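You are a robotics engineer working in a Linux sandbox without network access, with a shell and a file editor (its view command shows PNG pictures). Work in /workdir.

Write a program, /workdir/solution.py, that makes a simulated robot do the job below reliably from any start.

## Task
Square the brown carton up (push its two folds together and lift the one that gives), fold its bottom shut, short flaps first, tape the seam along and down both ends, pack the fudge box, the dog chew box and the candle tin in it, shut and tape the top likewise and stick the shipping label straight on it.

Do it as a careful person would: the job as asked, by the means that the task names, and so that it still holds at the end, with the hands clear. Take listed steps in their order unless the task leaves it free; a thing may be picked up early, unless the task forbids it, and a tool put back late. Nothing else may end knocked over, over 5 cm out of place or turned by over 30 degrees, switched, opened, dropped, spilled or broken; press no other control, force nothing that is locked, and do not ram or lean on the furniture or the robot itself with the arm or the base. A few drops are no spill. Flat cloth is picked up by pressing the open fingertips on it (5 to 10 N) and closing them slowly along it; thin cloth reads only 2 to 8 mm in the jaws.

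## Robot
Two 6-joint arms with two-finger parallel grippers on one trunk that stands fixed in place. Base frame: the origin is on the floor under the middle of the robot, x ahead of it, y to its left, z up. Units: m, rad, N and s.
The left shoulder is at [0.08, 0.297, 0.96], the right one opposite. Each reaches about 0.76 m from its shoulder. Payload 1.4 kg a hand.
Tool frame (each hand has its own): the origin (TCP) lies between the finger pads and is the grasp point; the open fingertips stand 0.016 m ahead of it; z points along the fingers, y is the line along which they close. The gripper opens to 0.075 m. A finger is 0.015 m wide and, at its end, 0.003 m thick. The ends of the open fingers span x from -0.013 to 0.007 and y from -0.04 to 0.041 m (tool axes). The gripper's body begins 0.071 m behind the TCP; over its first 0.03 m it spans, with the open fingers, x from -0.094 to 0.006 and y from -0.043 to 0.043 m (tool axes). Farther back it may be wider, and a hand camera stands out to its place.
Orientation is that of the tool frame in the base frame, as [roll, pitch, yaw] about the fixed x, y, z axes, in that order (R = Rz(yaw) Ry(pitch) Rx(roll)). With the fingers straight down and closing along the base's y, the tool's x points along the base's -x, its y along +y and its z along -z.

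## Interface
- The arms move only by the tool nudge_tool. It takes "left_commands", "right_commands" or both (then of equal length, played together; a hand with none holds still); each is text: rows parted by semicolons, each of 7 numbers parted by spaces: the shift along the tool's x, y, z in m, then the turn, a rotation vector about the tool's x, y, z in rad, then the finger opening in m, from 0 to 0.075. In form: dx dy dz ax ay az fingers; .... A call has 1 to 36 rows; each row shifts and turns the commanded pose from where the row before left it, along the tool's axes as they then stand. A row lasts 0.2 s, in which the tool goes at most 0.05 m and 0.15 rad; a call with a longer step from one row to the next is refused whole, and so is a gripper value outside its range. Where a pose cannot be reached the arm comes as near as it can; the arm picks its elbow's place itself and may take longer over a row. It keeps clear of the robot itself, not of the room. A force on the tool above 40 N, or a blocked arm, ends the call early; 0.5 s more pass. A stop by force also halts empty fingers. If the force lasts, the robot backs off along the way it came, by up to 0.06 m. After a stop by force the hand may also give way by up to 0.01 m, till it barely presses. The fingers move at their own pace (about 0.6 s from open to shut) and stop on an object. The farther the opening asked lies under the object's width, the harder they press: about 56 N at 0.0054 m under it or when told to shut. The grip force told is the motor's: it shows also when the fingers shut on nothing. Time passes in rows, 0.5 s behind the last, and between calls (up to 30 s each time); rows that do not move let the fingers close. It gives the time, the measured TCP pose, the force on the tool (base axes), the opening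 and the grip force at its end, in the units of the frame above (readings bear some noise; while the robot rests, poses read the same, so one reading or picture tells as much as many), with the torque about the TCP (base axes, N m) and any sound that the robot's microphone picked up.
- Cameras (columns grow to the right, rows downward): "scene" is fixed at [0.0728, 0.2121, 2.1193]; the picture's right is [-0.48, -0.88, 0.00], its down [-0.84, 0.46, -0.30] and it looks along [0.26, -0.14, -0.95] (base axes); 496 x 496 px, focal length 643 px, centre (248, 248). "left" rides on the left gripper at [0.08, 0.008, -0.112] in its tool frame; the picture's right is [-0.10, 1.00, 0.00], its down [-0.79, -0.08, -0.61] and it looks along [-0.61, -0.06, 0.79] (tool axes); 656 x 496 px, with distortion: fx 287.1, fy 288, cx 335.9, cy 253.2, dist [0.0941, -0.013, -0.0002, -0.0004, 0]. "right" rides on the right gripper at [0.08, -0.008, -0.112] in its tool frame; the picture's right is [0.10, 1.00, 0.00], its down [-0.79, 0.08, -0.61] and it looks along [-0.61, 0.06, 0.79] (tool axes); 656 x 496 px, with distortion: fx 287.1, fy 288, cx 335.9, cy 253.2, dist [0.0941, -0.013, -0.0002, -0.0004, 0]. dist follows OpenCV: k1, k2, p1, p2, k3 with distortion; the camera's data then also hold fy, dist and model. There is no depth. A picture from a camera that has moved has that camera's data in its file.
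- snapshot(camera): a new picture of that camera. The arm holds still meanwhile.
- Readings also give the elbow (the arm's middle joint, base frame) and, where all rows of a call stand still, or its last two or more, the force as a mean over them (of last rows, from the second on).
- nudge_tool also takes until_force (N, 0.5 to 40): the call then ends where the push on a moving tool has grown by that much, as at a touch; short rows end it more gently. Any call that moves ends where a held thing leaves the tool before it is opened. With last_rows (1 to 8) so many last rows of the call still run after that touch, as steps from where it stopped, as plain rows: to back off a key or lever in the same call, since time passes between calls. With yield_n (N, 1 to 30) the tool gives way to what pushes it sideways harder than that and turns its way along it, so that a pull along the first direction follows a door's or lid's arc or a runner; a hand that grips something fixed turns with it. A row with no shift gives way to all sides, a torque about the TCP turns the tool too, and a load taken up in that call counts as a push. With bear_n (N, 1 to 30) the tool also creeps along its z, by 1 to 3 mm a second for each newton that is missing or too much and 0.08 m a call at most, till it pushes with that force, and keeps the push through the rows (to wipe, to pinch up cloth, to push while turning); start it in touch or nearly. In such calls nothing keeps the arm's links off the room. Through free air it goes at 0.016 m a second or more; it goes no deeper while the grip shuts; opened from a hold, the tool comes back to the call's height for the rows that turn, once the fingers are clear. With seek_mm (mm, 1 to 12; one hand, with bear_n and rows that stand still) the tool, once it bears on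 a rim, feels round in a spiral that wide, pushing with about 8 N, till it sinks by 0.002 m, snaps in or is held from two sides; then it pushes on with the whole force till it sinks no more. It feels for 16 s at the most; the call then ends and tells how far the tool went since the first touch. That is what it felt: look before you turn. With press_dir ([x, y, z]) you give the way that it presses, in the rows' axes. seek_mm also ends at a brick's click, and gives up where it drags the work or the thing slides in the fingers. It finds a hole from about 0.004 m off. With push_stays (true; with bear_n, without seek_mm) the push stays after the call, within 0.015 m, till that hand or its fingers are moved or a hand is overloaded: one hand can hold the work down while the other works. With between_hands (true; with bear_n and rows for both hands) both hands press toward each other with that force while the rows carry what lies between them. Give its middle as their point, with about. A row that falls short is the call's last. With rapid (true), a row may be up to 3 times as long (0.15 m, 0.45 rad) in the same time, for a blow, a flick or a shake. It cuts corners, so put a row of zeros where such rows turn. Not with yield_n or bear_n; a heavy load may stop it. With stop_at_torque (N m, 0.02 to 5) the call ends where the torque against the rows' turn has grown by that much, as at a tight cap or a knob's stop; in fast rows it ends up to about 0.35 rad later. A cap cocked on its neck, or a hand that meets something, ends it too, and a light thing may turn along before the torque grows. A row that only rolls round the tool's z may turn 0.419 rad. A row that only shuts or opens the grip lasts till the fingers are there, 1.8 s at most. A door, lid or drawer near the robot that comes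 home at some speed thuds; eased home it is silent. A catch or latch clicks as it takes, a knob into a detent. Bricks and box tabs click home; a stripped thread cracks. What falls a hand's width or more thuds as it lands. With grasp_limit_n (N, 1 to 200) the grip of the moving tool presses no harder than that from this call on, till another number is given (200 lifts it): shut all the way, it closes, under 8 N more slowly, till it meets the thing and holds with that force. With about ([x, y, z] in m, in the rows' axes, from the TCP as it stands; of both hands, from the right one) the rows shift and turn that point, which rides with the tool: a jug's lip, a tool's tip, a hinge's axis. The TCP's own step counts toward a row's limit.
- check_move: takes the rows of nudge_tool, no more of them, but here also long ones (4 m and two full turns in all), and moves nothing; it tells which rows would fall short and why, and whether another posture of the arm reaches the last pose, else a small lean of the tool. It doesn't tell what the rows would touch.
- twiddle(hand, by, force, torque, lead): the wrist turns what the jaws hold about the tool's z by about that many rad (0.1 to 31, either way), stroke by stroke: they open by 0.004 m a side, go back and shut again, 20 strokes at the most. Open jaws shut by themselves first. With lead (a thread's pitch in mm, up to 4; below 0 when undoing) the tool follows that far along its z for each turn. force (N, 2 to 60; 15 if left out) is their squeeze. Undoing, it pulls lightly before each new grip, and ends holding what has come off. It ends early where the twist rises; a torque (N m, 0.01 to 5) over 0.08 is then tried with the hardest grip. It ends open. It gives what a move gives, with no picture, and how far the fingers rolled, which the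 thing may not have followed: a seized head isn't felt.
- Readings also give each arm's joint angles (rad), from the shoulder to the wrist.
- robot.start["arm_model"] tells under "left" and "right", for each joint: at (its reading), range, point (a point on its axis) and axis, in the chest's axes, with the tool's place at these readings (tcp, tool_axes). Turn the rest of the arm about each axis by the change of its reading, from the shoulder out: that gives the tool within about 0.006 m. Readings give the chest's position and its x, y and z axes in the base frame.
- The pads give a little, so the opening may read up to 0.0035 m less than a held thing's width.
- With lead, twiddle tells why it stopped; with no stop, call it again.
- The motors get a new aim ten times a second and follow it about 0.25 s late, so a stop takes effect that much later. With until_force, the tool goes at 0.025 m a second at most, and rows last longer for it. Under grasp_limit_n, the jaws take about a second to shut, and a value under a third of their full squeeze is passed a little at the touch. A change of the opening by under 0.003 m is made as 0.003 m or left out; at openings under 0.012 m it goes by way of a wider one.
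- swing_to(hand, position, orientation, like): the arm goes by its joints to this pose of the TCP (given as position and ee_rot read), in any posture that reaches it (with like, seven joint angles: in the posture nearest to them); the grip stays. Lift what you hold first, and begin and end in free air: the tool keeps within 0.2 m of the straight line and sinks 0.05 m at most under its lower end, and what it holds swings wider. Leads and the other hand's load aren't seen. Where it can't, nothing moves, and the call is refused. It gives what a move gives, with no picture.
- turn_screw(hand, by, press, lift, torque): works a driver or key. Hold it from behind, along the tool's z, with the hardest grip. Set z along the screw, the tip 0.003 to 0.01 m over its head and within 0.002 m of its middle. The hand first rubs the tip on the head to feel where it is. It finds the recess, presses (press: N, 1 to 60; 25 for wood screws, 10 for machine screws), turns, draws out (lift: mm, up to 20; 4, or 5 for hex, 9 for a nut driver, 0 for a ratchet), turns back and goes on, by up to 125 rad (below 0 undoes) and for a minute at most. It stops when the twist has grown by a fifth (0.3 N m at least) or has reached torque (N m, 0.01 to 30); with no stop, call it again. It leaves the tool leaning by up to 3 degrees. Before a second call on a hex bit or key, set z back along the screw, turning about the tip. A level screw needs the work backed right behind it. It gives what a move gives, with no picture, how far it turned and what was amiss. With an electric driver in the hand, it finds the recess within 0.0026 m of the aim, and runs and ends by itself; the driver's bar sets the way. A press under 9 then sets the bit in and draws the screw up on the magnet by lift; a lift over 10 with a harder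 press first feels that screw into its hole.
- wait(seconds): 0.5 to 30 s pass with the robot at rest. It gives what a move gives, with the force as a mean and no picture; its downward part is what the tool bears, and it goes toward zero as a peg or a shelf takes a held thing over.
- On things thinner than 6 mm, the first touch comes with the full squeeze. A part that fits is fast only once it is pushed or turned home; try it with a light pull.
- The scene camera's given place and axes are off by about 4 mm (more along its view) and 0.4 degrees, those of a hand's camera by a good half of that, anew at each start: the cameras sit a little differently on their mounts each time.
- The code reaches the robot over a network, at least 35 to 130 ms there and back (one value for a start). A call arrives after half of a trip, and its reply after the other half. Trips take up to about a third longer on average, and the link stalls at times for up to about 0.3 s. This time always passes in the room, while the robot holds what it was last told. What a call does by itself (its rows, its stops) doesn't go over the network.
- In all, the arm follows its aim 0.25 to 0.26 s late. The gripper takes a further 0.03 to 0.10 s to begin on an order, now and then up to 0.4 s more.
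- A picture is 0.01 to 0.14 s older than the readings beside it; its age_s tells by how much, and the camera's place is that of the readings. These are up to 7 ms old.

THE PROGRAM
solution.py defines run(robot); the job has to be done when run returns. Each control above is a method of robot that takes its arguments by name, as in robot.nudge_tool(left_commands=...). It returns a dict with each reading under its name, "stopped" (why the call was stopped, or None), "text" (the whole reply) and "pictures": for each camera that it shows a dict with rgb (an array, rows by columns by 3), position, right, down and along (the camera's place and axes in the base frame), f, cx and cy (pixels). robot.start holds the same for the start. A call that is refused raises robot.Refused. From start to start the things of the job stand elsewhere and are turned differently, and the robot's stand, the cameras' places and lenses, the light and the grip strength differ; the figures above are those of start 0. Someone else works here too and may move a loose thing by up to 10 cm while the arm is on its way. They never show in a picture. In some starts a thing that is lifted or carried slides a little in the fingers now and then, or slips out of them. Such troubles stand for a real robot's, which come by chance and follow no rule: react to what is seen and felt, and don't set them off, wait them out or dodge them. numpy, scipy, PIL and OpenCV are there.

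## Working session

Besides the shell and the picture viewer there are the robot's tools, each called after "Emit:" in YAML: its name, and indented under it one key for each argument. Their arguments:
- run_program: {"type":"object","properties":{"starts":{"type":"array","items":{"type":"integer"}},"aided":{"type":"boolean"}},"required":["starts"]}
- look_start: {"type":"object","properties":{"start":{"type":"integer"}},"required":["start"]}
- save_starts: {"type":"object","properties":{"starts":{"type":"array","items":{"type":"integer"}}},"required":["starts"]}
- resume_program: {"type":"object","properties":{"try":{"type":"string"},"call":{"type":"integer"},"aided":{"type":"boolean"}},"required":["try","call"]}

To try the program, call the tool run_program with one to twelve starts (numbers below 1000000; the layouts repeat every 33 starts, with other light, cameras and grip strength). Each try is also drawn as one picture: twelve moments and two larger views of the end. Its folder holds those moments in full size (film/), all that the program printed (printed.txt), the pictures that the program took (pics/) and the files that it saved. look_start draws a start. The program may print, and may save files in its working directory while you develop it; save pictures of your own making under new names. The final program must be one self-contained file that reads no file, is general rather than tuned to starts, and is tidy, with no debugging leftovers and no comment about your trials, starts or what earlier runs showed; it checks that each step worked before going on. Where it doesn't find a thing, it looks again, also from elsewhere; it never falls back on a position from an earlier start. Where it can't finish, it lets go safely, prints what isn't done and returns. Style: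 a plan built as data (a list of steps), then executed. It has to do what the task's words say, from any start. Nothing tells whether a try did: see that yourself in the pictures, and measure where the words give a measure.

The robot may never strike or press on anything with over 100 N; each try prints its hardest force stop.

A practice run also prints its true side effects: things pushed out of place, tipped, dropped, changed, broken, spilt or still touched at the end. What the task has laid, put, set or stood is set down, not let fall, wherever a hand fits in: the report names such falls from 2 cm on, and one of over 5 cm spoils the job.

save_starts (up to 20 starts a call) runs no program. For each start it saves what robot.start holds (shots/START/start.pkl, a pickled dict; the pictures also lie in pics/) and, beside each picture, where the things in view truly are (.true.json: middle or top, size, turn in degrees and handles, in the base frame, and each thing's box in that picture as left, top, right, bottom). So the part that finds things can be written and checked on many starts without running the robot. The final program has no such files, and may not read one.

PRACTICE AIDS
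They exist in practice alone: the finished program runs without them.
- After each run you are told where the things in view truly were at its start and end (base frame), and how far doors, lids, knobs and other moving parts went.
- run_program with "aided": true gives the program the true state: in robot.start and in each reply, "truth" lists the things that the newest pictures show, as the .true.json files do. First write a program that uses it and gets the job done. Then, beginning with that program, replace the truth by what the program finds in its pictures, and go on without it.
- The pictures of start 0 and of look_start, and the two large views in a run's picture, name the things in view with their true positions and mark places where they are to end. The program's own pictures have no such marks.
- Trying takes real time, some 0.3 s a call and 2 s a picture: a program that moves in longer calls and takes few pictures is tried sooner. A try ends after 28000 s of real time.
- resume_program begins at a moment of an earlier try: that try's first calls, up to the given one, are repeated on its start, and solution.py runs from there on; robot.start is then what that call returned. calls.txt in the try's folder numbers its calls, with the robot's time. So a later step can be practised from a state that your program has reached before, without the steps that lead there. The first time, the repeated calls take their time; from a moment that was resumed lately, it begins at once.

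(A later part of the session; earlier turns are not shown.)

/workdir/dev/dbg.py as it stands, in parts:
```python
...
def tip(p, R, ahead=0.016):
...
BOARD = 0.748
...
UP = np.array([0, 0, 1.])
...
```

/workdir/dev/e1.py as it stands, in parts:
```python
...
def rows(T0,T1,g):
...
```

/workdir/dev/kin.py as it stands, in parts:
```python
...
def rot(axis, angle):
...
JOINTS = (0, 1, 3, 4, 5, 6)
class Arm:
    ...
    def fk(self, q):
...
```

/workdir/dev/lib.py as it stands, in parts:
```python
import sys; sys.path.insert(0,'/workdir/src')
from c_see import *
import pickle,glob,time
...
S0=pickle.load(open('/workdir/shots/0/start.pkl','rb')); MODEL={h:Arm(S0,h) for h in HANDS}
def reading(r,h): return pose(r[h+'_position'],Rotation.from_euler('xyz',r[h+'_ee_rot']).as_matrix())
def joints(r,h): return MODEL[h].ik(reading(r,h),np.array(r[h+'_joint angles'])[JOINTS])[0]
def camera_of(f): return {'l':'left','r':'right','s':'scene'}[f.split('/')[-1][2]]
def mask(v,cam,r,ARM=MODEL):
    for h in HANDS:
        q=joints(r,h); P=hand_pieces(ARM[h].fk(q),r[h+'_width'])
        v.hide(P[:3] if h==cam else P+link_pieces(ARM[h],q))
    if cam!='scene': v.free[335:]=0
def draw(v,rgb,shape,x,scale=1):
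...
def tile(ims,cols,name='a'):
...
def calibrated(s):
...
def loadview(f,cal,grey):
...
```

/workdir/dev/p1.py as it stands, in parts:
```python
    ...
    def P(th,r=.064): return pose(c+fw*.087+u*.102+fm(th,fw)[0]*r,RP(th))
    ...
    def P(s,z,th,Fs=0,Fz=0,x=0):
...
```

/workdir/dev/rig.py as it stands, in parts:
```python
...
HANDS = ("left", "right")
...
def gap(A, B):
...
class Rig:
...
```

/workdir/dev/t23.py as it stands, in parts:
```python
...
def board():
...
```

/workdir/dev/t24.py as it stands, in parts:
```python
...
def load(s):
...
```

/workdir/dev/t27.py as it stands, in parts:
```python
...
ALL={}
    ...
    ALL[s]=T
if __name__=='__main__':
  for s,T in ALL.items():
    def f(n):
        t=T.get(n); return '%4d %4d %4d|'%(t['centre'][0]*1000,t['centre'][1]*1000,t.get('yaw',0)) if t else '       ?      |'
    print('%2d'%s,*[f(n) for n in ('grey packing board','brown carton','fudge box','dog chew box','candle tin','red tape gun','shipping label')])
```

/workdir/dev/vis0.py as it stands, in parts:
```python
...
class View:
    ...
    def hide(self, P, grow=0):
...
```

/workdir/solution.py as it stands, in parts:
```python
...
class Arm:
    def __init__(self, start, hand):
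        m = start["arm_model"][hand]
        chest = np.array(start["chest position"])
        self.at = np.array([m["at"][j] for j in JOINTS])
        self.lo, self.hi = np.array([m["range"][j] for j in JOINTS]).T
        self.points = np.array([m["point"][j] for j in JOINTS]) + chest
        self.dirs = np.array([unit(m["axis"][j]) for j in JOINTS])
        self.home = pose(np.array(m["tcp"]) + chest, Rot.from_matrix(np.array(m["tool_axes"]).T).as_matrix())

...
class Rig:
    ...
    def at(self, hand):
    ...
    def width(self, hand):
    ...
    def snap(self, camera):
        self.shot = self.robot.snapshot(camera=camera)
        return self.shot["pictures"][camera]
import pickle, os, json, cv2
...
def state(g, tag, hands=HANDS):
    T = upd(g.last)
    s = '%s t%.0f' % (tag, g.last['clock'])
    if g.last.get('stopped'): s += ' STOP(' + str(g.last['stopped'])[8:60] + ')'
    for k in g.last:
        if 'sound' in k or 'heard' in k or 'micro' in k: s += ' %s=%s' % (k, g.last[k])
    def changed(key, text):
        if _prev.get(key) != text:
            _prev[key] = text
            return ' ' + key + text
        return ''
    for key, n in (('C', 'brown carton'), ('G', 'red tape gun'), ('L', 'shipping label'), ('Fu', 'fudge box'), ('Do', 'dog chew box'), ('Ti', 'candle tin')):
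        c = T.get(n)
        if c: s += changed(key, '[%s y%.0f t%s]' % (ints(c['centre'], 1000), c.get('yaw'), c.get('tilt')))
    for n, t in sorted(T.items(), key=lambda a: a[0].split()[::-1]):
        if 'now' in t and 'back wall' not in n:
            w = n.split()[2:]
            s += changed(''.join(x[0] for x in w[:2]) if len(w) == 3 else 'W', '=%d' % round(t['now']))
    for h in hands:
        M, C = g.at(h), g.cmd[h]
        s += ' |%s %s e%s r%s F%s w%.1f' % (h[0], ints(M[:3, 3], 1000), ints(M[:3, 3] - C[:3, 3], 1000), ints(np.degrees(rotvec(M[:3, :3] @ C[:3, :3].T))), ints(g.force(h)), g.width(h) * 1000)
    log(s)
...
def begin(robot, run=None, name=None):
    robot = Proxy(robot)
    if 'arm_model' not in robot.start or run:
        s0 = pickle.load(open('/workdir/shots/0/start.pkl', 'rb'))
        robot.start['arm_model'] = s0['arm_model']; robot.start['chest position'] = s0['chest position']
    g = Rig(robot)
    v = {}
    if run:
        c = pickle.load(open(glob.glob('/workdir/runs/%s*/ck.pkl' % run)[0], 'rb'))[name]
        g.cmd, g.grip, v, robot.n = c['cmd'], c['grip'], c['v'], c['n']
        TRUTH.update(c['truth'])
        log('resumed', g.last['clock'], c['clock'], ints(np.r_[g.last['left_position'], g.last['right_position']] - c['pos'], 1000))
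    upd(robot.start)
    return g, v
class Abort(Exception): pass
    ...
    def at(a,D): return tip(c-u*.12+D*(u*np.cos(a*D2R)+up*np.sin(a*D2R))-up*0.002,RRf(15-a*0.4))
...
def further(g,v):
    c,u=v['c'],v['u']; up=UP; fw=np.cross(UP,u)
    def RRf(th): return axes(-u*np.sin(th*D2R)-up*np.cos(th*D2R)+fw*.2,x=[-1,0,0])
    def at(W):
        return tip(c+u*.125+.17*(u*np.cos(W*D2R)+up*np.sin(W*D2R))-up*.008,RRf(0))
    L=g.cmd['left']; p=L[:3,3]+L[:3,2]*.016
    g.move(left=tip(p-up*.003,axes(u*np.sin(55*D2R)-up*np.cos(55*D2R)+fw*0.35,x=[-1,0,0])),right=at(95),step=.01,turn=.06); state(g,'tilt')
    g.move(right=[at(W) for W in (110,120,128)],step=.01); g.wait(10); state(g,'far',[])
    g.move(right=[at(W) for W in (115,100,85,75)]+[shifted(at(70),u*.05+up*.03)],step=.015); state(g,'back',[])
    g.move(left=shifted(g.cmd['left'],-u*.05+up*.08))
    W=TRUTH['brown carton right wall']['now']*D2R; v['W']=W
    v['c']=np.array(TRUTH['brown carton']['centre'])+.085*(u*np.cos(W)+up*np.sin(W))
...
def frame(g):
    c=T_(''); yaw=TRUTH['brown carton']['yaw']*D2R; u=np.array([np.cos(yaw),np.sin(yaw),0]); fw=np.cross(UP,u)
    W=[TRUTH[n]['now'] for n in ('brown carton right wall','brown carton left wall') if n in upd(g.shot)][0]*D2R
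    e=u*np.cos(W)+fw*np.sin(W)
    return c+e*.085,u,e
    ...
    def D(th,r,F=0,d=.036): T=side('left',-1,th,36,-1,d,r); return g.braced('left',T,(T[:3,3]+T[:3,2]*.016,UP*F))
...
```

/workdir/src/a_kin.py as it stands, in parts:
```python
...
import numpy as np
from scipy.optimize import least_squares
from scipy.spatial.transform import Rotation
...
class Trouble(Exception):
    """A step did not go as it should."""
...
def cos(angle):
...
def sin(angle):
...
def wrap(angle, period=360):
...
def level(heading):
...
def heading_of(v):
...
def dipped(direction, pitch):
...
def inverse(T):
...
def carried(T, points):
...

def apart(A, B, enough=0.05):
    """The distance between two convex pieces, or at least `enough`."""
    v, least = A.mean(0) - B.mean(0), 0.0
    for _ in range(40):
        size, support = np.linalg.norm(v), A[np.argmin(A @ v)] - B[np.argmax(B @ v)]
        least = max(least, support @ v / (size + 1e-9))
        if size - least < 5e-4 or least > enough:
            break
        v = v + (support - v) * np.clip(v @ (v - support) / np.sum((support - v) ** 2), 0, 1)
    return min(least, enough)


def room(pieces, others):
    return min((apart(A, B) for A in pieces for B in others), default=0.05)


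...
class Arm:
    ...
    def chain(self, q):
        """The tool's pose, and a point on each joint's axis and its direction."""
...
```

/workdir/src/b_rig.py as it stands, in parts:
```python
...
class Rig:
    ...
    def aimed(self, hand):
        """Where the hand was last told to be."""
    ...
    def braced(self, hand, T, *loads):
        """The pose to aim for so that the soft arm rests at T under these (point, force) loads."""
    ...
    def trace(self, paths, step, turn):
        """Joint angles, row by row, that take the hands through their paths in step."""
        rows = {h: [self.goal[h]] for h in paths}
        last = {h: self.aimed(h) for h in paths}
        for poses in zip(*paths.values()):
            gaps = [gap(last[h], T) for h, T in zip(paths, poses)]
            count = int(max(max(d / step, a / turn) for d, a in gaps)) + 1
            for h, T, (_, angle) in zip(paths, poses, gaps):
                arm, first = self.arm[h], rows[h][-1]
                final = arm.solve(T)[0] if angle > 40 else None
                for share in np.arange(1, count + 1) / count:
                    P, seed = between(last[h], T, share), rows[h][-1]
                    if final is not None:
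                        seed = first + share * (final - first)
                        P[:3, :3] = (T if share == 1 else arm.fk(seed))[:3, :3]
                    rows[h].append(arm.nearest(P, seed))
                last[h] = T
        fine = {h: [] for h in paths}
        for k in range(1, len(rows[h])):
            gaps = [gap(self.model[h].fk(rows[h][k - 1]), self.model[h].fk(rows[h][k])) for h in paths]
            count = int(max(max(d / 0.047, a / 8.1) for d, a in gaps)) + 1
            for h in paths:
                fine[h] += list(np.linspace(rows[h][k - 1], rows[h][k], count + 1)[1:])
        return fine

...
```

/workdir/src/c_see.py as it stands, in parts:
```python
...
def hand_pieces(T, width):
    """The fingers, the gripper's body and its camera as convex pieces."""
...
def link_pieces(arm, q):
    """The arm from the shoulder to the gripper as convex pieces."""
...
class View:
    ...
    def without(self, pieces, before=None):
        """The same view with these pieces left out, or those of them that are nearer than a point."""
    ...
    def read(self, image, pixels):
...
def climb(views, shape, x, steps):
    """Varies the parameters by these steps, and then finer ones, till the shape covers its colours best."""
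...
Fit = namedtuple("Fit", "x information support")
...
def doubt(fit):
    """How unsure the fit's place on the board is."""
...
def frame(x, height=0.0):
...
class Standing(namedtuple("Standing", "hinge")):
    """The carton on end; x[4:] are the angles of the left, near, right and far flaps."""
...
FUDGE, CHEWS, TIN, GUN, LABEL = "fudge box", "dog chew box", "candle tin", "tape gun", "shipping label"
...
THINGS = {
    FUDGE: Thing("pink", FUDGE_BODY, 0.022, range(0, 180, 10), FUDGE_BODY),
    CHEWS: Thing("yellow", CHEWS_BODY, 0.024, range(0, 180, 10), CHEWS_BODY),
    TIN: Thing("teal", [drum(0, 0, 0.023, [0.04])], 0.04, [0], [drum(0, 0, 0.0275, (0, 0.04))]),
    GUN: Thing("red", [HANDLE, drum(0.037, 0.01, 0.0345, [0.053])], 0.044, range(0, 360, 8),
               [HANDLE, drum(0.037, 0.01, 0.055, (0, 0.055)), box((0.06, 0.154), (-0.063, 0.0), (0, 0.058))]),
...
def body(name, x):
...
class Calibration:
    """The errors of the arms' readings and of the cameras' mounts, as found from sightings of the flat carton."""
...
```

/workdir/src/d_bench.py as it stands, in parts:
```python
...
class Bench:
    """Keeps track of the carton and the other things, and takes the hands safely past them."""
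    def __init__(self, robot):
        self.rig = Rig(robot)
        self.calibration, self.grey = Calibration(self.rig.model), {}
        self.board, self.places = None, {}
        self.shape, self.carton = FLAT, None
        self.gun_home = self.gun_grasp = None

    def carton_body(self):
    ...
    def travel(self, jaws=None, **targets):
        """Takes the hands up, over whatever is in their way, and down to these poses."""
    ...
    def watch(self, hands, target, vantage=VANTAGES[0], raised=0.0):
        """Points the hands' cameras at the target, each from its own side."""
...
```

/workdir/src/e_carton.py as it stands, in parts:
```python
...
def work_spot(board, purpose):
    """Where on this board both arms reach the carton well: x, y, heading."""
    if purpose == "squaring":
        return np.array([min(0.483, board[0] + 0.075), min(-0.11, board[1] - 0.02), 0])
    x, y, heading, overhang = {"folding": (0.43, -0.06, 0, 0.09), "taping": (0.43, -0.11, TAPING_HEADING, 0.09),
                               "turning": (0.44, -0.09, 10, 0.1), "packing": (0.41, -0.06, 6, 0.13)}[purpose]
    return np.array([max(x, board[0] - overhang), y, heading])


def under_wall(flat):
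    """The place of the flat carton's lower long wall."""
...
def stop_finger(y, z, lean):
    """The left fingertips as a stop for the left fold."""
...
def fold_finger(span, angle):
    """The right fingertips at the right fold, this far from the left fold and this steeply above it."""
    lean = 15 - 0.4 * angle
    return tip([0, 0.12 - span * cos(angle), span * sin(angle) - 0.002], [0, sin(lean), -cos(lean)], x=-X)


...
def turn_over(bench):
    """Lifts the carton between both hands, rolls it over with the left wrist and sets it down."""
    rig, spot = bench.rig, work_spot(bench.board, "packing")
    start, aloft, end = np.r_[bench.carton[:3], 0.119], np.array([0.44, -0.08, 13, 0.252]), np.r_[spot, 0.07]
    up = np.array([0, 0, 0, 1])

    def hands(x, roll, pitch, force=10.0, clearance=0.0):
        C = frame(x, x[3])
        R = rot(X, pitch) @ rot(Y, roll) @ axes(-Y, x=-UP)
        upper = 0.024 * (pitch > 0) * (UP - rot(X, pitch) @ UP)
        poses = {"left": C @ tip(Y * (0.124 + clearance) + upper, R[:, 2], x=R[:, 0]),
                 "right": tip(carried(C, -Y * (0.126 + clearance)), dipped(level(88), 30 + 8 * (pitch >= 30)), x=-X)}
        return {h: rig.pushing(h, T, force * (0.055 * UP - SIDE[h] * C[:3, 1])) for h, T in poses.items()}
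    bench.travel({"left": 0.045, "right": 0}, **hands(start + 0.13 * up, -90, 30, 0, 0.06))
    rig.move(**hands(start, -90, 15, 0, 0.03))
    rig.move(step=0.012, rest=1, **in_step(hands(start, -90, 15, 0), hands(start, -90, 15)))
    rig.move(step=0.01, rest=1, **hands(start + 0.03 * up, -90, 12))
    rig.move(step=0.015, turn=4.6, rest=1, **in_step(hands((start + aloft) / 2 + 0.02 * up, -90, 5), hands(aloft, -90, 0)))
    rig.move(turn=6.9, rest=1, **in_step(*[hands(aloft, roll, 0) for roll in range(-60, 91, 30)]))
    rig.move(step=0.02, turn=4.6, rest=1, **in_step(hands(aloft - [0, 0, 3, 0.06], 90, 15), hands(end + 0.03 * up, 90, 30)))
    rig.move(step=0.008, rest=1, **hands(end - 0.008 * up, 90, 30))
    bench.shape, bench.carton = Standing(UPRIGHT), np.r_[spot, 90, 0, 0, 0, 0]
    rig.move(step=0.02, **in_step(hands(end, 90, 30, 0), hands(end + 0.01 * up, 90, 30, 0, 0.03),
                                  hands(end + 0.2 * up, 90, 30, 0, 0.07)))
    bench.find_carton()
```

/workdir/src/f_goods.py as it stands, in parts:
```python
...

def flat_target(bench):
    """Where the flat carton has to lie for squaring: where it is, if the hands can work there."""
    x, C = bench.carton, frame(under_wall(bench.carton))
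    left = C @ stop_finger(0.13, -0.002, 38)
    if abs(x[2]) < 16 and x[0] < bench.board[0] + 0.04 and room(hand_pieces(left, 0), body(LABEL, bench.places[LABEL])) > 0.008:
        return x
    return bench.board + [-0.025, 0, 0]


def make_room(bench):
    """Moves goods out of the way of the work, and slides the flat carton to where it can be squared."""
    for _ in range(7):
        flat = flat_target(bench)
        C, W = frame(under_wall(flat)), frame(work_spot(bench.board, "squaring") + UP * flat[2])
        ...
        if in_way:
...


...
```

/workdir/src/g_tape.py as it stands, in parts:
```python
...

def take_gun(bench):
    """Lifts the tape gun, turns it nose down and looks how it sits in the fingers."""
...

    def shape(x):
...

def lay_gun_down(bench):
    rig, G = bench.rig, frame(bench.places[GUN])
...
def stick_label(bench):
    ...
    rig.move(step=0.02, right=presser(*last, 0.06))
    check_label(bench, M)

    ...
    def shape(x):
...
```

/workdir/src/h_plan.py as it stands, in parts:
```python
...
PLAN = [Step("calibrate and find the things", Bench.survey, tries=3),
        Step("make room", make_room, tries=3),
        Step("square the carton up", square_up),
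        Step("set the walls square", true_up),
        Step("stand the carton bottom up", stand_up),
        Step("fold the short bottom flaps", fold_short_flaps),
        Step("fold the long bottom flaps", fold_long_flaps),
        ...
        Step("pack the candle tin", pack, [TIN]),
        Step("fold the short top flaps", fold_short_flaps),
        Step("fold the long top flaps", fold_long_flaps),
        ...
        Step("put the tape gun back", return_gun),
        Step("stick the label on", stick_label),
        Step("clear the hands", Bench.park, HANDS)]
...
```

```bash
cd /workdir; python3 - <<'P'
s=open('src/e_carton.py').read()
old=s[s.index("        upper = 0.024 * (pitch > 0)"):s.index('    bench.travel({"left": 0.045')]
new='''        upper = 0.024 * (pitch > 0) * UP
        spots = {"left": Y * (0.124 + clearance) + upper, "right": -Y * (0.126 + clearance)}
        poses = {"left": C @ tip(spots["left"] - rot(X, pitch) @ upper, R[:, 2], x=R[:, 0]),
                 "right": tip(carried(C, spots["right"]), dipped(level(88), 30 + 8 * (pitch >= 30)), x=-X)}
        return {h: rig.braced(h, T, (carried(C, spots[h]), force * (SIDE[h] * C[:3, 1] - 0.055 * UP)))
                for h, T in poses.items()}
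'''
s=s.replace(old,new); open('src/e_carton.py','w').write(s)
s=open('dev/lib.py').read()
s=s.replace("from c_see import *","from h_plan import *").replace("v.hide(P[:3] if h==cam else P+link_pieces(ARM[h],q))","v.free=v.without(P[:3] if h==cam else P+link_pieces(ARM[h],q)).free")
open('dev/lib.py','w').write(s)
P
cat > dev/t40.py <<'E'
from lib import *
ims=[]
for s in (0,3,7,11):
    cal,C,B,grey=calibrated(s); V=[loadview(f,cal,grey) for f in sorted(glob.glob('/workdir/runs/080_start%d/*_c.pkl'%s))]
    def sh(p): return dict(white=[np.array([[B[0]+p[0],B[1]+p[1],.742],[B[0]+p[0],B[1]+p[2],.742],[B[0]+p[3],B[1]+p[1],.742+p[4]],[B[0]+p[3],B[1]+p[2],.742+p[4]]])])
    for v in V: v.maps['white']=np.clip(np.minimum((v.light-5.15)*5,(.2-np.linalg.norm(v.tint,axis=2))*10),-1,1).astype(np.float32)
    x=climb(V,sh,np.array([.23,-.2,.15,.35,.17]),[.02]*5); print(x*1000)
    ims.append(draw(V[-1],V[-1].pic,sh,x,.7))
tile(ims,4)
E
cd dev; python3 t40.py
```

```text
[ 232.5 -247.5  175.   357.5  265. ]
[ 257.5 -230.   182.5  347.5  262.5]
[ 230.  -150.   115.   377.5  262.5]
[ 250.  -290.   142.5  400.   262.5]
```

View /workdir/v/a.png

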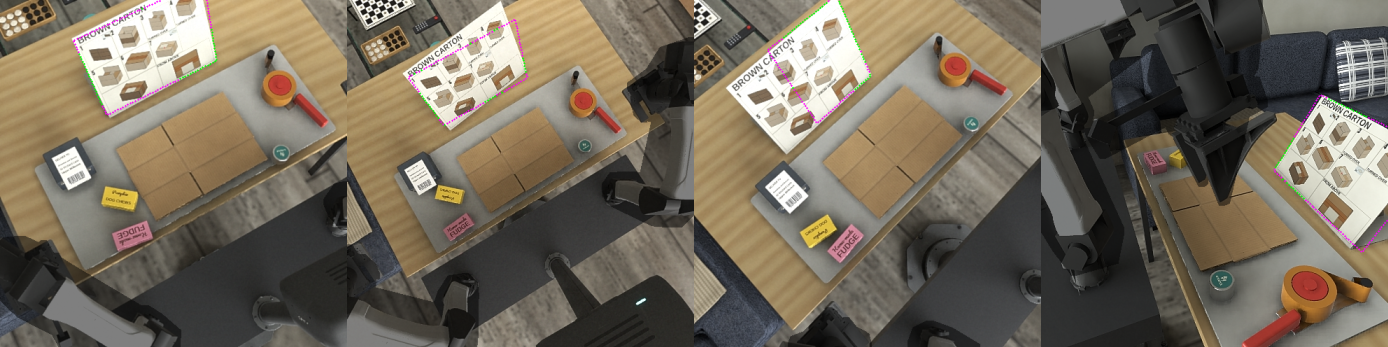

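```bash
cd /workdir; cat > dev/mock.py <<'E'
from lib import *
from t27 import ALL
import h_plan, g_tape, f_goods, e_carton, d_bench, collections
NAME={FUDGE:FUDGE,CHEWS:CHEWS,TIN:TIN,GUN:'red tape gun',LABEL:LABEL}
def truth(s):
    T=ALL[s]; L=T[LABEL]; h=L['yaw']+90
    t=T.get('grey packing board'); b=np.r_[t['centre'][:2],t['yaw']+90] if t else np.r_[(np.array(L['centre'])-rot(UP,h)@[.095,.35,0])[:2],h]
    t=T['brown carton']; c=np.r_[(np.array(t['centre'])+level(t['yaw'])*.085)[:2],t['yaw']+90]
    P={n:np.r_[T[n]['centre'][:2],T[n]['yaw']] for n in (FUDGE,CHEWS,TIN)}; P[TIN][2]=0
    P[GUN]=np.r_[carried(frame(b),[-.011,-.376,0])[:2],b[2]+10]; P[LABEL]=np.r_[L['centre'][:2],h]
    return b,c,P
class Fake:
    Refused=KeyError
    def __init__(s): s.start=dict(S0); s.n=0; s.rows=0
    def nudge_tool(s,**k):
        s.n+=1; r=dict(B.rig.reply); r['stopped']=None; s.rows+=len(next(v for a,v in k.items() if 'comm' in a).split(';'))
        for h in HANDS:
            T=B.rig.sent[h]; q=np.zeros(7); q[JOINTS]=B.rig.goal[h]
            r[h+'_position']=T[:3,3]; r[h+'_ee_rot']=Rotation.from_matrix(T[:3,:3]).as_euler('xyz'); r[h+'_joint angles']=q; r[h+'_width']=B.rig.opening[h]
        return r
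    def wait(s,seconds): return B.rig.reply
REP=collections.OrderedDict(); STEP=['']; NP=[0]
def rep(kind,val):
    k=(STEP[0],kind); REP[k]=max(REP.get(k,-9e9),val)
def caller():
    import inspect
    return [f.function for f in inspect.stack(0)[2:8] if f.function not in('move','trace','grip','settle','roll','travel')][0]
_trace=Rig.trace
def slim(arm,q):
    T,p,_=arm.chain(q); ends=[*p[1:],carried(T,[-.044,0,-.11])]
    ball=np.vstack([.024*box(*[(-1,1)]*3),.04*np.eye(3),-.04*np.eye(3)])
    return [np.vstack([a+ball,b+ball]) for a,b in zip(ends,ends[1:])]
def trace(self,paths,step,turn):
    out=_trace(self,paths,step,turn); who=caller(); STEP[0]=CUR[0]+'.'+who if who!=CUR[0] else who
    for h in paths:
        d,a=gap(self.arm[h].fk(out[h][-1]),paths[h][-1])
        if who not in('watch','survey','park'):
            if d>.003: rep(h[0]+' short',d*1000)
            if a>4: rep(h[0]+' lean',a)
        elif d>.02 or a>15: rep(h[0]+' lean',a)
        dq=np.abs(np.diff(np.array([self.goal[h]]+out[h]),axis=0)).max()
        if dq>.45: rep(h[0]+' jump',dq*57)
    if not CHECK: return out
    n=len(next(iter(out.values()))); b=B.board if B.board is not None else TR[0]
    leaf=np.array([[b[0]+.225,b[1]+y,.74] for y in(-.35,.35)]+[[b[0]+.35,b[1]+y,1.0] for y in(-.35,.35)])
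    stand=box((-.2,.15),(-.5,.5),(.8,.88)); brd=box((.2,.9),(-1,1),(.7,BOARD))
    for k in list(range(1,n-1,2))+[n-1]:
        P={}
        for h in HANDS:
            q=out[h][k] if h in out else self.goal[h]; T=self.arm[h].fk(q)
            P[h]=hand_pieces(T,self.opening[h] or .02*(h=='right' and B.gun_grasp is not None))+slim(self.arm[h],q)
            if h=='right' and B.gun_grasp is not None: P[h]+=[carried(T@inverse(B.gun_grasp),p) for p in THINGS[GUN].body]
        d=room(P['left'][2:9],P['right'][2:9])
        if d<.03: rep('arms',-d*1000)
        for h in out:
            for nm,O in [('leaf',[leaf]),('stand',[stand])]+[(nm[:3],body(nm,x)) for nm,x in B.places.items() if nm!=HELD[0] and not(nm==GUN and B.gun_grasp is not None) and not (nm==LABEL and who=='stick_label')]:
                d=room(P[h][:4]+P[h][5:],O)
                if d<.004: rep(h[0]+'-'+nm,-d*1000)
            if room(P[h][2:4]+P[h][5:9],[brd])<.004: rep(h[0]+'-board',0)
            if who in('watch','park','survey','pick','carry','pack','take_gun','lay_gun_down') or 'travel' in [f.function for f in __import__('inspect').stack(0)[1:4]]:
                d=room(P[h][2*(who=='pack'):4]+P[h][5:],B.carton_body()[who=='pack':])
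                if d<.004: rep(h[0]+'-carton',-d*1000)
    return out
Rig.trace=trace
def first_sight(self,shot): return TR[0],TR[1]
Bench.first_sight=first_sight
def shoot(self,c): NP[0]+=1
Bench.shoot=shoot; Bench.look=lambda s,*c:[shoot(s,x) for x in c]
def survey(self):
    try: _survey(self)
    except AttributeError: pass
    self.board,self.carton,self.places=TR[0],TR[1],{k:v.copy() for k,v in TR[2].items()}
_survey=Bench.survey
Bench.spot=lambda s,n,v:True; Bench.fit_carton=lambda s,v,st:True; Bench.check_grip=lambda *a:None
def is_packed(bench,name):
    bench.watch([GOODS[name].hand],carried(frame(bench.carton),[0,GOODS[name].berth[1],.04]),(-.02,.1,.36)); return True
f_goods.is_packed=is_packed; g_tape.tape_cover=lambda b,v:[1]; g_tape.climb=lambda v,s,x,st:x; g_tape.refine=lambda v,s,x,*a,**k:Fit(x,0,1)
HELD=[None]; CUR=['']; MOVES=[]
_pick=pick
def pick2(b,n,*a): HELD[0]=n; return _pick(b,n,*a)
f_goods.pick=g_tape.pick=pick2
_carry=carry
def carry2(b,n,g,t): MOVES.append('%s %d'%(n[:3],np.linalg.norm((t-b.places[n])[:2])*1000)); return _carry(b,n,g,t)
f_goods.carry=g_tape.carry=carry2
_drag=drag
def drag2(b,t): MOVES.append('drag'); _drag(b,t)
f_goods.drag=drag2
def go(s,upto=99,check=True):
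    global B,TR,CHECK
    CHECK=check; TR=truth(s); B=Bench(Fake()); REP.clear(); MOVES.clear(); NP[0]=0; t0=time.time()
    for st in PLAN[:upto]:
        CUR[0]=st.action.__name__; HELD[0]=None
        try: (survey if st is PLAN[0] else st.action)(B,*st.arguments)
        except Trouble as e: print('  TROUBLE',st.words,e); break
    by=collections.OrderedDict()
    for (a,k),v in REP.items(): by.setdefault(a,[]).append('%s %d'%(k,abs(v)))
    print(s,'b',(TR[0][:2]*1000).astype(int),'calls',B.rig.robot.n,'rows',B.rig.robot.rows,'pics',NP[0],'t%d'%(time.time()-t0),MOVES,' | '.join(a+': '+', '.join(v) for a,v in by.items()),flush=True)
if __name__=='__main__':
    for s in eval(sys.argv[1]): go(s,*[eval(a) for a in sys.argv[2:]])
E
cd dev; timeout 550 python3 mock.py [11]
```

```text
11 b [450 -90] calls 264 rows 2637 pics 94 t9 ['dog 34', 'tap 9', 'tap 9'] survey.park: l lean 17, r lean 17 | square_up.overbend: l-board 0 | stand_up: l lean 17 | fold_short_flaps: r lean 8 | fold_long_flaps: r lean 8, l jump 48 | slide: l lean 10, r lean 11 | tape_seam.lay_gun_down: r jump 35 | pack.park: r lean 17, l lean 17 | pack: l jump 31, l-carton 0 | pack.watch: l lean 27 | stick_label.park: r lean 17, l lean 17 | park: l lean 17, r lean 17
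```

```bash
cd /workdir; sed -i 's/^PARKED = .*/PARKED = {h: pose([0.28, SIDE[h] * 0.44, 1.08], axes(dipped(X, 65), x=-X)) for h in HANDS}/' src/d_bench.py; cd dev; export OMP_NUM_THREADS=1; (timeout 550 python3 mock.py "range(0,33,2)" > /tmp/m0.txt 2>&1 &) ; timeout 550 python3 mock.py "range(1,33,2)" > /tmp/m1.txt 2>&1; sleep 15; cat > /workdir/dev/summ.py <<'E'
import re,collections,sys
A=collections.OrderedDict()
for l in open('/tmp/m0.txt').readlines()+open('/tmp/m1.txt').readlines():
    m=re.match(r'(\d+) b \[(.*?)\].*? t(\d+) (\[.*?\]) ?(.*)',l)
    if not m: print(l.rstrip()); continue
    print(m[1],m[4].replace("'",''),'t'+m[3],end='; ')
    for part in filter(None,m[5].split(' | ')):
        a,r=part.split(': ')
        for x in r.split(', '): k,v=x.rsplit(' ',1); A.setdefault((a,k),[]).append((int(v),int(m[1])))
print()
for k,v in A.items():
    v.sort(reverse=True); print(*k,'n%d'%len(v),' '.join('%d:%d'%(s,x) for x,s in v[:7]))
E
python3 summ.py
```

```text
0 [dog 93, tap 9, tap 9] t12; 2 [can 51, drag, tap 9, tap 9] t10; 4 [dog 46, tap 9, tap 9] t9; 6 [fud 78, dog 87, tap 9, tap 9] t12; 8 [fud 77, tap 9, tap 9] t10; 10 [tap 9, tap 9] t10; 12 [fud 70, dog 25, tap 9, tap 9] t12; 14 [dog 87, can 28, tap 9, tap 9] t14; 16 [dog 158, tap 9, tap 9] t21; 18 [dog 67, can 35, tap 26, tap 26] t12; 20 [dog 21, tap 9, tap 9] t10; 22 [dog 60, tap 9, tap 9] t11; 24 [dog 11, can 312, drag, tap 9, tap 9] t13; 26 [dog 68, drag, tap 9, tap 9] t12; 28 [dog 77, tap 9, tap 9] t11; 30 [dog 96, can 34, tap 25, tap 25] t15; 1 [can 86, drag, tap 26, tap 26] t10; 3 [dog 64, tap 9, tap 9] t11; 5 [dog 99, tap 25, tap 25] t12; 7 [dog 38, can 39, tap 9, tap 9] t10; 9 [fud 78, dog 109, can 75, tap 45, tap 45] t17; 11 [dog 34, tap 9, tap 9] t10; 13 [dog 88, can 34, tap 9, tap 9] t13; 15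 [dog 50, tap 9, tap 9] t10; 17 [dog 103, tap 9, tap 9] t14; 19 [dog 38, can 96, tap 9, tap 9] t13; 21 [fud 113, dog 11, tap 9, tap 9] t13; 23 [can 84, tap 26, tap 26] t10; 25 [tap 9, tap 9] t9; 27 [dog 101, tap 9, tap 9] t14;   TROUBLE make room things stay in the way
29 [fud 124, dog 51, drag, drag, drag, drag, drag] t6; 31 [dog 70, drag, tap 9, tap 9] t11; 
square_up r lean n11 19:19 10:15 7:15 9:12 23:10 1:10 15:7
square_up.overbend l-board n31 31:0 30:0 28:0 27:0 26:0 25:0 24:0
fold_short_flaps r lean n31 19:9 15:9 12:9 10:9 7:9 31:8 30:8
fold_long_flaps r lean n31 19:11 15:11 12:11 10:11 7:11 31:8 30:8
fold_long_flaps l jump n31 19:51 15:51 12:51 10:51 7:51 31:48 30:48
slide l lean n31 19:11 15:11 12:11 10:11 7:11 31:10 30:10
slide r lean n31 19:12 15:12 12:12 10:12 7:12 31:11 30:11
tape_seam.lay_gun_down r jump n31 31:35 30:35 28:35 27:35 26:35 25:35 24:35
pack l jump n27 3:34 25:33 5:33 31:32 20:32 16:32 8:32
pack l-carton n31 31:0 30:0 28:0 27:0 26:0 25:0 24:0
pack.watch l lean n31 19:28 15:28 12:28 10:28 7:28 31:27 30:27
stick_label.watch l lean n14 15:26 12:26 19:24 10:24 7:24 28:20 23:20
stick_label l jump n14 28:57 23:56 1:56 0:43 3:29 22:28 21:28
square_up l-board n10 27:0 26:0 25:0 22:0 21:0 20:0 18:0
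stand_up l jump n11 31:34 12:34 22:33 21:33 27:32 15:32 25:31
tape_seam r jump n5 19:26 15:26 12:26 10:26 7:26
pack.watch r lean n5 19:15 15:15 12:15 10:15 7:15
tape_seam.take_gun r lean n1 12:4
make_room.pick l-carton n1 16:3
tape_seam r-leaf n3 16:0 5:0 3:0
stick_label l lean n3 3:7 16:6 5:5
stick_label.watch l jump n2 28:27 22:26
pack.pick l-stand n1 24:0
pack l-stand n1 24:0
square_up r short n1 19:12
make_room.drag l-board n1 31:0
```

```bash
cd /workdir; df -h . | tail -1; du -sh runs; ls runs/079*/ runs/079*/pics | head -50; head -c 600 runs/079*/calls.txt; python3 - <<'P'
s=open('src/a_kin.py').read()
a=s.index('def apart('); b=s.index('def room(')
s=s[:a]+'''def apart(A, B, enough=0.05):
    """The distance between two convex pieces, or `enough` if it is more."""
    if np.maximum(A.min(0) - B.max(0), B.min(0) - A.max(0)).max() > enough:
        return enough
    sums = np.repeat(np.eye(2), [len(A), len(B)], axis=1)
    return min(nnls(np.vstack([np.vstack([A - A[0], A[0] - B]).T, 30 * sums]), [0, 0, 0, 30, 30], maxiter=999)[1], enough)


'''+s[b:]
s=s.replace("import least_squares","import least_squares, nnls")
open('src/a_kin.py','w').write(s)
s=open('src/b_rig.py').read()
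s=s.replace('''            count = int(max(max(d / 0.047, a / 8.1) for d, a in gaps)) + 1
''','''            swing = max(np.abs(rows[h][k] - rows[h][k - 1]).max() for h in paths)
            count = int(max(swing / 0.3, *[max(d / 0.047, a / 8.1) for d, a in gaps])) + 1
''')
open('src/b_rig.py','w').write(s)
s=open('src/e_carton.py').read()
s=s.replace("np.array([max(x, board[0] - overhang), y, heading])","np.array([np.clip(x, board[0] - overhang, board[0] + 0.015), y, heading])")
s=s.replace("[0, sin(lean), -cos(lean)], x=-X)","[0.15, sin(lean), -cos(lean)], x=-X)")
open('src/e_carton.py','w').write(s)
s=open('src/f_goods.py').read()
a=s.index('def flat_target('); b=s.index('def make_room(')
s=s[:a]+'''def flat_target(bench):
    """Where the flat carton has to lie for squaring: where it is, if the hands can work there."""
    feeder, middle = body(LABEL, bench.places[LABEL]), bench.board + [-0.03, -0.01, 0]
    for x, leeway in ((bench.carton, 0.003), (middle, 0.02)):
        left = hand_pieces(frame(under_wall(x)) @ stop_finger(0.13, -0.002, 38), 0)
        if abs(x[2]) < 16 and x[0] < bench.board[0] + 0.04 and room(left, feeder) > leeway:
            return x
    return middle + [0, -0.025, 0]


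'''+s[b:]
open('src/f_goods.py','w').write(s)
P
cd dev; export OMP_NUM_THREADS=1; (timeout 550 python3 mock.py "range(0,33,2)" > /tmp/m0.txt 2>&1 &) ; timeout 550 python3 mock.py "range(1,33,2)" > /tmp/m1.txt 2>&1; sleep 12; python3 summ.py
```

```text
/dev/vda        252G  2.5G   79G   4% /
923M	runs
runs/079_start11/:
01s_a.pkl
01s_a.png
02r_above.pkl
02r_above.png
03r_touch.pkl
03r_touch.png
04r_down.pkl
04r_down.png
05l_open.pkl
05l_open.png
06l_out.pkl
06l_out.png
07r_off.pkl
07r_off.png
calls.txt
ck.pkl
data.pkl
film
film.png
log.txt
pics
printed.txt
solution.py

runs/079_start11/pics:
315_left.json
315_left.png
316_scene.json
316_scene.png
319_right.json
319_right.png
321_right.json
321_right.png
323_right.json
323_right.png
327_left.json
327_left.png
329_left.json
329_left.png
331_right.json
331_right.png
1 2.5 s nudge_tool
2 4.7 s nudge_tool
3 6.2 s nudge_tool
4 11.8 s nudge_tool
5 12.8 s nudge_tool
6 15.7 s nudge_tool
7 17.3 s nudge_tool
8 20.1 s nudge_tool
9 30.6 s wait
10 34.4 s nudge_tool
11 35.5 s nudge_tool
12 37.1 s nudge_tool
13 42.8 s nudge_tool
14 44.2 s nudge_tool
15 46.0 s nudge_tool
16 49.1 s nudge_tool
17 52.5 s nudge_tool
18 53.8 s nudge_tool
19 55.8 s nudge_tool
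20 58.0 s nudge_tool
21 58.0 s snapshot
22 61.8 s nudge_tool
23 64.6 s nudge_tool
24 67.3 s nudge_tool
25 85.9 s wait
26 88.9 s nudge_tool
27 88.9 s snapshot
28 89.0 s snapshot
29 95.7 s nudge_tool
30 96.8 s nudge_tool
0 [dog 93, tap 9, tap 9] t7; 2 [can 66, drag, tap 9, tap 9] t8; 4 [dog 46, tap 9, tap 9] t6; 6 [fud 78, dog 87, tap 9, tap 9] t7; 8 [fud 77, tap 9, tap 9] t6; 10 [tap 9, tap 9] t7; 12 [fud 70, dog 25, tap 9, tap 9] t8; 14 [dog 87, can 28, tap 9, tap 9] t7; 16 [dog 158, tap 9, tap 9] t7; 18 [dog 65, can 35, tap 26, tap 26] t6; 20 [dog 21, tap 9, tap 9] t6; 22 [dog 60, tap 9, tap 9] t6; 24 [can 351, drag, tap 9, tap 9] t8; 26 [dog 47, can 35, drag, tap 9, tap 9] t7; 28 [dog 77, tap 9, tap 9] t7; 30 [dog 96, can 34, tap 25, tap 25] t9; 32 [dog 36, tap 9, tap 9] t7; 1 [can 86, drag, tap 26, tap 26] t8; 3 [dog 64, tap 9, tap 9] t7; 5 [dog 99, tap 11, tap 11] t7; 7 [dog 21, can 39, tap 9, tap 9] t7; 9 [fud 78, dog 109, can 75, tap 44, tap 44] t8; 11 [dog 34, tap 9, tap 9] t7; 13 [dog 88, can 34, tap 9, tap 9] t7; 15 [dog 50, tap 9, tap 9] t6; 17 [dog 103, tap 9, tap 9] t6; 19 [dog 38, can 96, tap 9, tap 9] t7; 21 [fud 113, dog 11, tap 9, tap 9] t6; 23 [can 84, tap 26, tap 26] t6; 25 [tap 9, tap 9] t6; 27 [dog 101, tap 9, tap 9] t7; 29 [fud 124, dog 51, tap 9, tap 9] t7; 31 [dog 30, can 36, drag, tap 9, tap 9] t8; 
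fold_short_flaps r lean n33 32:9 19:9 15:9 12:9 10:9 7:9 31:8
fold_long_flaps r lean n33 19:11 15:11 12:11 10:11 7:11 32:10 31:8
slide l lean n33 32:11 19:11 15:11 12:11 10:11 7:11 31:10
slide r lean n33 32:12 19:12 15:12 12:12 10:12 7:12 31:11
pack l-carton n33 19:2 12:2 10:2 7:2 32:1 31:1 30:1
pack.watch l lean n33 32:28 19:28 15:28 12:28 10:28 7:28 31:27
stick_label.watch l lean n15 15:26 12:26 19:24 10:24 7:24 32:23 28:20
square_up r lean n5 19:13 10:7 7:7 32:6 9:5
pack.watch r lean n6 32:15 19:15 15:15 12:15 10:15 7:15
tape_seam.take_gun r lean n1 12:4
stick_label l lean n3 3:7 16:6 5:5
```

```bash
cd /workdir; cat > dev/wrap.py <<'E'

# ================= dev wrapper
import pickle, glob, traceback, time
_log = open('log.txt', 'w')
def log(*a): print(*a, file=_log, flush=True)
def ints(v, k=1): return ','.join('%d' % round(x) for x in np.asarray(v, float) * k)
TRUTH, CK, LOOKS, PICS, DEV = {}, {}, [], {}, dict(G=np.eye(4), prev={}, B=None, pending=[])
class Proxy:
    def __init__(s, robot): s.r, s.Refused, s.start, s.n = robot, robot.Refused, dict(robot.start), 0
    def __getattr__(s, name):
        f = getattr(s.r, name)
        def call(**kw):
            s.n += 1; r = f(**kw)
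            for t in r.get('truth') or []: TRUTH[t['name']] = t
            if name == 'snapshot':
                p = r['pictures'][kw['camera']]; cv2.imwrite('%03d%s.png' % (s.n, kw['camera'][0]), p['rgb'][..., ::-1])
                PICS[s.n] = {k: v for k, v in p.items() if k != 'rgb'}
            elif r.get('heard') and (VERBOSE or 'rip' not in str(r['heard'])): log('   heard', s.n, str(r['heard'])[:60])
            return r
        return call
def dump(b):
    r = b.rig
    return copy.deepcopy(dict(model={h: vars(a) for h, a in r.model.items()}, arm={h: vars(a) for h, a in r.arm.items()}, carm={h: vars(a) for h, a in b.calibration.arm.items()}, mount=b.calibration.mount,
        rig={k: v for k, v in vars(r).items() if k not in ('robot', 'reply', 'model', 'arm')}, shape='flat' if b.shape is FLAT else 'lying' if b.shape is lying else b.shape.hinge,
        bench={k: v for k, v in vars(b).items() if k not in ('rig', 'calibration', 'shape')}, n=r.robot.n, truth=TRUTH, G=DEV['G']))
def restore(b, d):
    def arms(D):
        out = {h: Arm.__new__(Arm) for h in D}
        for h in D: vars(out[h]).update(D[h])
        return out
    b.rig.model, b.rig.arm = arms(d['model']), arms(d['arm']); b.calibration = Calibration(b.rig.model); b.calibration.arm = arms(d['carm']); b.calibration.mount = d['mount']
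    vars(b.rig).update(d['rig']); vars(b).update(copy.deepcopy(d['bench'])); b.shape = {'flat': FLAT, 'lying': lying}.get(d['shape']) or Standing(d['shape'])
    b.rig.robot.n = d['n']; TRUTH.update(d['truth']); DEV['G'] = d['G']
def mapped(p, h):
    return np.r_[carried(DEV['G'], p)[:2], h + heading_of(DEV['G'][:3, 0])]
def true_carton(shape):
    t = TRUTH.get('brown carton')
    if not t: return None
    c, u = np.array(t['centre']), level(t['yaw']); fw = np.cross(UP, u); now = lambda n: TRUTH.get('brown carton ' + n, {}).get('now', np.nan); W = now('right wall')
    if shape is FLAT: return mapped(c + u * .085, t['yaw'] + 90)
    if shape is lying: return np.r_[mapped(c, t['yaw'] + 90), W]
    inv = shape.hinge == INVERTED; end = ' bottom flap' if inv else ' top flap'
    return np.r_[mapped(c + (u * cos(W) + fw * sin(W)) * .085 * (1 if inv else -1), t['yaw'] + 90), W if inv else 180 - W, [now(n + end) for n in (('left', 'front', 'right', 'back') if inv else ('left', 'back', 'right', 'front'))]]
def scaled(x): return ints(np.nan_to_num(np.asarray(x) * np.r_[1000, 1000, np.ones(len(x) - 2)], nan=999))
def wrapm(cls, name):
    def deco(f):
        old = getattr(cls, name); setattr(cls, name, lambda self, *a, **k: f(old, self, *a, **k))
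    return deco
@wrapm(Bench, 'shoot')
def _(old, b, cam):
    s = old(b, cam); s.view.meta = dict(n=b.rig.robot.n, cam=cam, joints=s.joints, widths=s.widths, pic=PICS[b.rig.robot.n]); return s
_refine = refine
def refine(views, *a, **k):
    DEV['fit'] = f = _refine(views, *a, **k); return f
def record(b, kind, views, arg):
    LOOKS.append(dict(kind=kind, arg=arg, state=dump(b), views=[v.meta for v in views])); pickle.dump(LOOKS, open('looks.pkl', 'wb'))
@wrapm(Bench, 'fit_carton')
def _(old, b, views, *a):
    record(b, 'carton', views, a); ok = old(b, views, *a); f = DEV['fit']; t = true_carton(b.shape)
    log('  #%d carton%s' % (len(LOOKS) - 1, '' if ok else ' FAIL'), scaled(f.x), 's%.2f d%.1f' % (f.support, doubt(f) * 1000), *(['err', scaled(f.x - t)] if t is not None else [])); return ok
@wrapm(Bench, 'spot')
def _(old, b, name, views, *a):
    record(b, 'thing', views, name); ok = old(b, name, views, *a); f = DEV['fit']; t = TRUTH.get('red tape gun' if name == GUN else name); e = []
    if t: e = f.x - mapped(t['centre'], t['yaw'] + 90 * (name == LABEL)); e[2] = wrap(e[2], 180) * (name != TIN); e = ['err', scaled(e)]
    log('  #%d %s%s' % (len(LOOKS) - 1, name[:3], '' if ok else ' FAIL'), scaled(f.x), 's%.2f d%.1f' % (f.support, doubt(f) * 1000), *e); return ok
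@wrapm(Calibration, 'solve')
def _(old, c, S, carton, board):
    out = old(c, S, carton, board); DEV['G'] = np.eye(4); t = true_carton(FLAT)
    if t is not None: DEV['G'] = frame(out[0]) @ inverse(frame(t))
    log('  calib', scaled(out[0]), scaled(out[1]), 'mis', ints(out[2]), 'sup', ints([s.fit.support for s in S], 10), 'gauge', t is not None and scaled(out[0] - t)); return out
def state(b, tag):
    def changed(key, text):
        if DEV['prev'].get(key) == text: return ''
        DEV['prev'][key] = text; return ' ' + key + text
    s = '   %d %s' % (b.rig.robot.n, tag)
    for key, n in (('C', 'brown carton'), ('G', 'red tape gun'), ('L', LABEL), ('Fu', FUDGE), ('Do', CHEWS), ('Ti', TIN)):
        c = TRUTH.get(n)
        if c: s += changed(key, '[%s y%.0f t%s]' % (ints(c['centre'], 1000), c.get('yaw'), c.get('tilt')))
    for n, t in sorted(TRUTH.items(), key=lambda a: a[0].split()[::-1]):
        if 'now' in t and 'back wall' not in n and 'left wall' not in n:
            w = n.split()[2:]; s += changed(''.join(x[0] for x in w[:2]) if len(w) == 3 else 'W', '=%d' % round(t['now']))
    return s
@wrapm(Rig, 'move')
def _(old, r, *a, **k):
    try: old(r, *a, **k)
    finally:
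        if DEV['step'] in VERBOSE or 'all' in VERBOSE:
            f = [f for f in traceback.extract_stack() if f.name not in ('_', '<lambda>', 'grip', 'settle')][-1]; s = state(DEV['B'], f.name[:6])
            for h in HANDS:
                if h in k: s += ' |%s e%s w%.0f' % (h[0], ints(r.at(h)[:3, 3] - r.aimed(h)[:3, 3], 1000), r.width(h) * 1000)
            log(s)
def spy(name, show):
    old = globals()[name]
    def f(*a, **k):
        out = old(*a, **k); log('  ' + name, show(out, *a)); return out
    globals()[name] = f
spy('tape_cover', lambda o, b, v: (record(b, 'tape', v, None), np.round(o, 2))[1])
spy('carry', lambda o, b, n, g, t: n + ' ' + scaled(t))
spy('take_gun', lambda o, b: ints(DEV['fit'].x, 1000) + ' s%.2f' % DEV['fit'].support)
spy('check_label', lambda o, b, *a: scaled(DEV['fit'].x) + ' s%.2f' % DEV['fit'].support)
_Trouble_init = Trouble.__init__
def _ti(s, m): log('  TROUBLE', str(m)[:230]); _Trouble_init(s, m)
Trouble.__init__ = _ti
_perform, _Bench, _run = perform, Bench.__init__, run
def _init(b, robot):
    if RESUME:
        s0 = pickle.load(open('/workdir/shots/0/start.pkl', 'rb')); robot.start['arm_model'] = s0['arm_model']; robot.start['chest position'] = s0['chest position']
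    _Bench(b, robot); DEV['B'] = b
    for t in robot.start.get('truth') or []: TRUTH[t['name']] = t
    if RESUME: restore(b, pickle.load(open(glob.glob('/workdir/runs/%s*/ck.pkl' % RESUME)[0], 'rb'))[FIRST - 1])
Bench.__init__ = _init
class Done(Exception): pass
def perform(b, step):
    k = DEV['k'] = DEV.get('k', -1) + 1; DEV['step'] = k
    if k < FIRST: return None
    if k > LAST: raise Done()
    t0 = time.process_time(); log('== %d %s' % (k, step.words)); out = _perform(b, step)
    log(state(b, 'END t%.0f cpu%.0f' % (b.rig.reply['clock'], time.process_time() - t0)))
    CK[k] = dump(b); pickle.dump(CK, open('ck.pkl', 'wb')); return out
def run(robot):
    try: _run(Proxy(robot))
    except Done: pass
    except Exception: log(traceback.format_exc()[-900:])
E
cat > dev/mk.sh <<'E'
#!/bin/bash
# mk.sh final | mk.sh RUN|- FIRST LAST "[verbose steps]" [extra.py]
cd /workdir
python3 - "$@" <<'P'
import sys,glob,re,pickle
src=''
for f in sorted(glob.glob('src/*.py')):
    t=re.sub(r'^from \w+ import \*\n\s*','',open(f).read()); src+=('\n\n' if src else '')+t
a=sys.argv[1:]
if a[0]!='final':
    src+='\nRESUME,FIRST,LAST,VERBOSE=%r,%s,%s,%s\n'%(None if a[0]=='-' else a[0],a[1],a[2],a[3] if len(a)>3 else '[]')+open('dev/wrap.py').read()
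    if len(a)>4: src+=open(a[4]).read()
    if a[0]!='-':
        d=glob.glob('runs/%s*'%a[0])[0]; print(d[5:],'call',pickle.load(open(d+'/ck.pkl','rb'))[int(a[1])-1]['n'])
open('solution.py','w').write(src); compile(src,'s','exec'); print(src.count('\n'),'lines')
P
E
chmod +x dev/mk.sh; dev/mk.sh - 0 6 "[2,4,5,6]"
```

```text
1655 lines
```

Emit:
run_program:
  starts: [11]
  aided: true

```text
start 11: the program ran to its end; ended at 50 s after 29 calls; force stops 0; side effects: none; picture: runs/081_start11/film.png
truly, at the start (base frame, m): brown carton middle [0.425, -0.005, 0.75], turned -90.0 degrees; fudge box middle [0.31, 0.24, 0.766], turned -86.0 degrees; brown carton inside top [0.38, -0.005, 0.836], turned -90.0 degrees; dog chew box middle [0.418, 0.236, 0.768], turned -146.0 degrees; candle tin middle [0.315, -0.355, 0.768], turned -90.0 degrees; shipping label middle [0.545, 0.26, 0.823], turned -90.0 degrees; brown carton left bottom flap middle [0.335, 0.03, 0.757], turned to 0.0 degrees (shut 90.0, open 0.0); brown carton back bottom flap middle [0.331, -0.175, 0.76], turned to 0.0 degrees (shut 90.0, open 0.0); brown carton front bottom flap middle [0.331, -0.005, 0.75], turned to 0.0 degrees (shut 90.0, open 0.0); brown carton left wall middle [0.425, 0.03, 0.757], turned to 2.0 degrees (shut 90.0, open 0.0); label feeder middle [0.571, 0.26, 0.785], turned -90.0 degrees; brown carton right bottom flap middle [0.335, -0.21, 0.753], turned to -0.0 degrees (shut 90.0, open 0.0); brown carton back wall middle [0.425, -0.175, 0.76], turned to 178.0 degrees (shut 90.0, open 0.0); brown carton left top flap middle [0.515, 0.03, 0.757], turned to 0.0 degrees (shut 90.0, open 0.0); grey packing board middle [0.45, -0.09, 0.744], turned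 -90.0 degrees; brown carton right wall middle [0.425, -0.21, 0.753], turned to 2.0 degrees (shut 90.0, open 0.0)
truly, at the end (base frame, m): fudge box middle [0.31, 0.24, 0.766], turned -86.0 degrees; brown carton inside top [0.38, -0.005, 0.836], turned -90.0 degrees; dog chew box middle [0.418, 0.236, 0.768], turned -146.0 degrees; candle tin middle [0.315, -0.355, 0.768], turned -90.0 degrees; shipping label middle [0.545, 0.26, 0.823], turned -90.0 degrees; red tape gun middle [0.439, -0.466, 0.777], turned 10.0 degrees; brown carton right bottom flap middle [0.335, -0.21, 0.753], turned to -0.0 degrees (shut 90.0, open 0.0); brown carton back bottom flap middle [0.331, -0.175, 0.76], turned to 0.0 degrees (shut 90.0, open 0.0); brown carton right wall middle [0.425, -0.21, 0.753], turned to 2.0 degrees (shut 90.0, open 0.0); brown carton back wall middle [0.425, -0.175, 0.76], turned to 178.0 degrees (shut 90.0, open 0.0)
truly, parts that move: brown carton left bottom flap turns from 90 (shut) to 0 (open) degrees: 0 at the start, 0 to 0 on the way, 0 at the end; brown carton back bottom flap turns from 90 (shut) to 0 (open) degrees: 0 at the start, 0 to 0 on the way, 0 at the end; brown carton front bottom flap turns from 90 (shut) to 0 (open) degrees: 0 at the start, 0 to 0 on the way, 0 at the end; brown carton left wall turns from 90 (shut) to 0 (open) degrees: 2 at the start, 2 to 2 on the way, 2 at the end; brown carton right bottom flap turns from 90 (shut) to 0 (open) degrees: -0 at the start, -0 to -0 on the way, -0 at the end; brown carton back wall turns from 90 (shut) to 0 (open) degrees: 178 at the start, 178 to 178 on the way, 178 at the end; brown carton left top flap turns from 90 (shut) to 0 (open) degrees: 0 at the start, 0 to 0 on the way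, 0 at the end; brown carton right wall turns from 90 (shut) to 0 (open) degrees: 2 at the start, 2 to 2 on the way, 2 at the end
```

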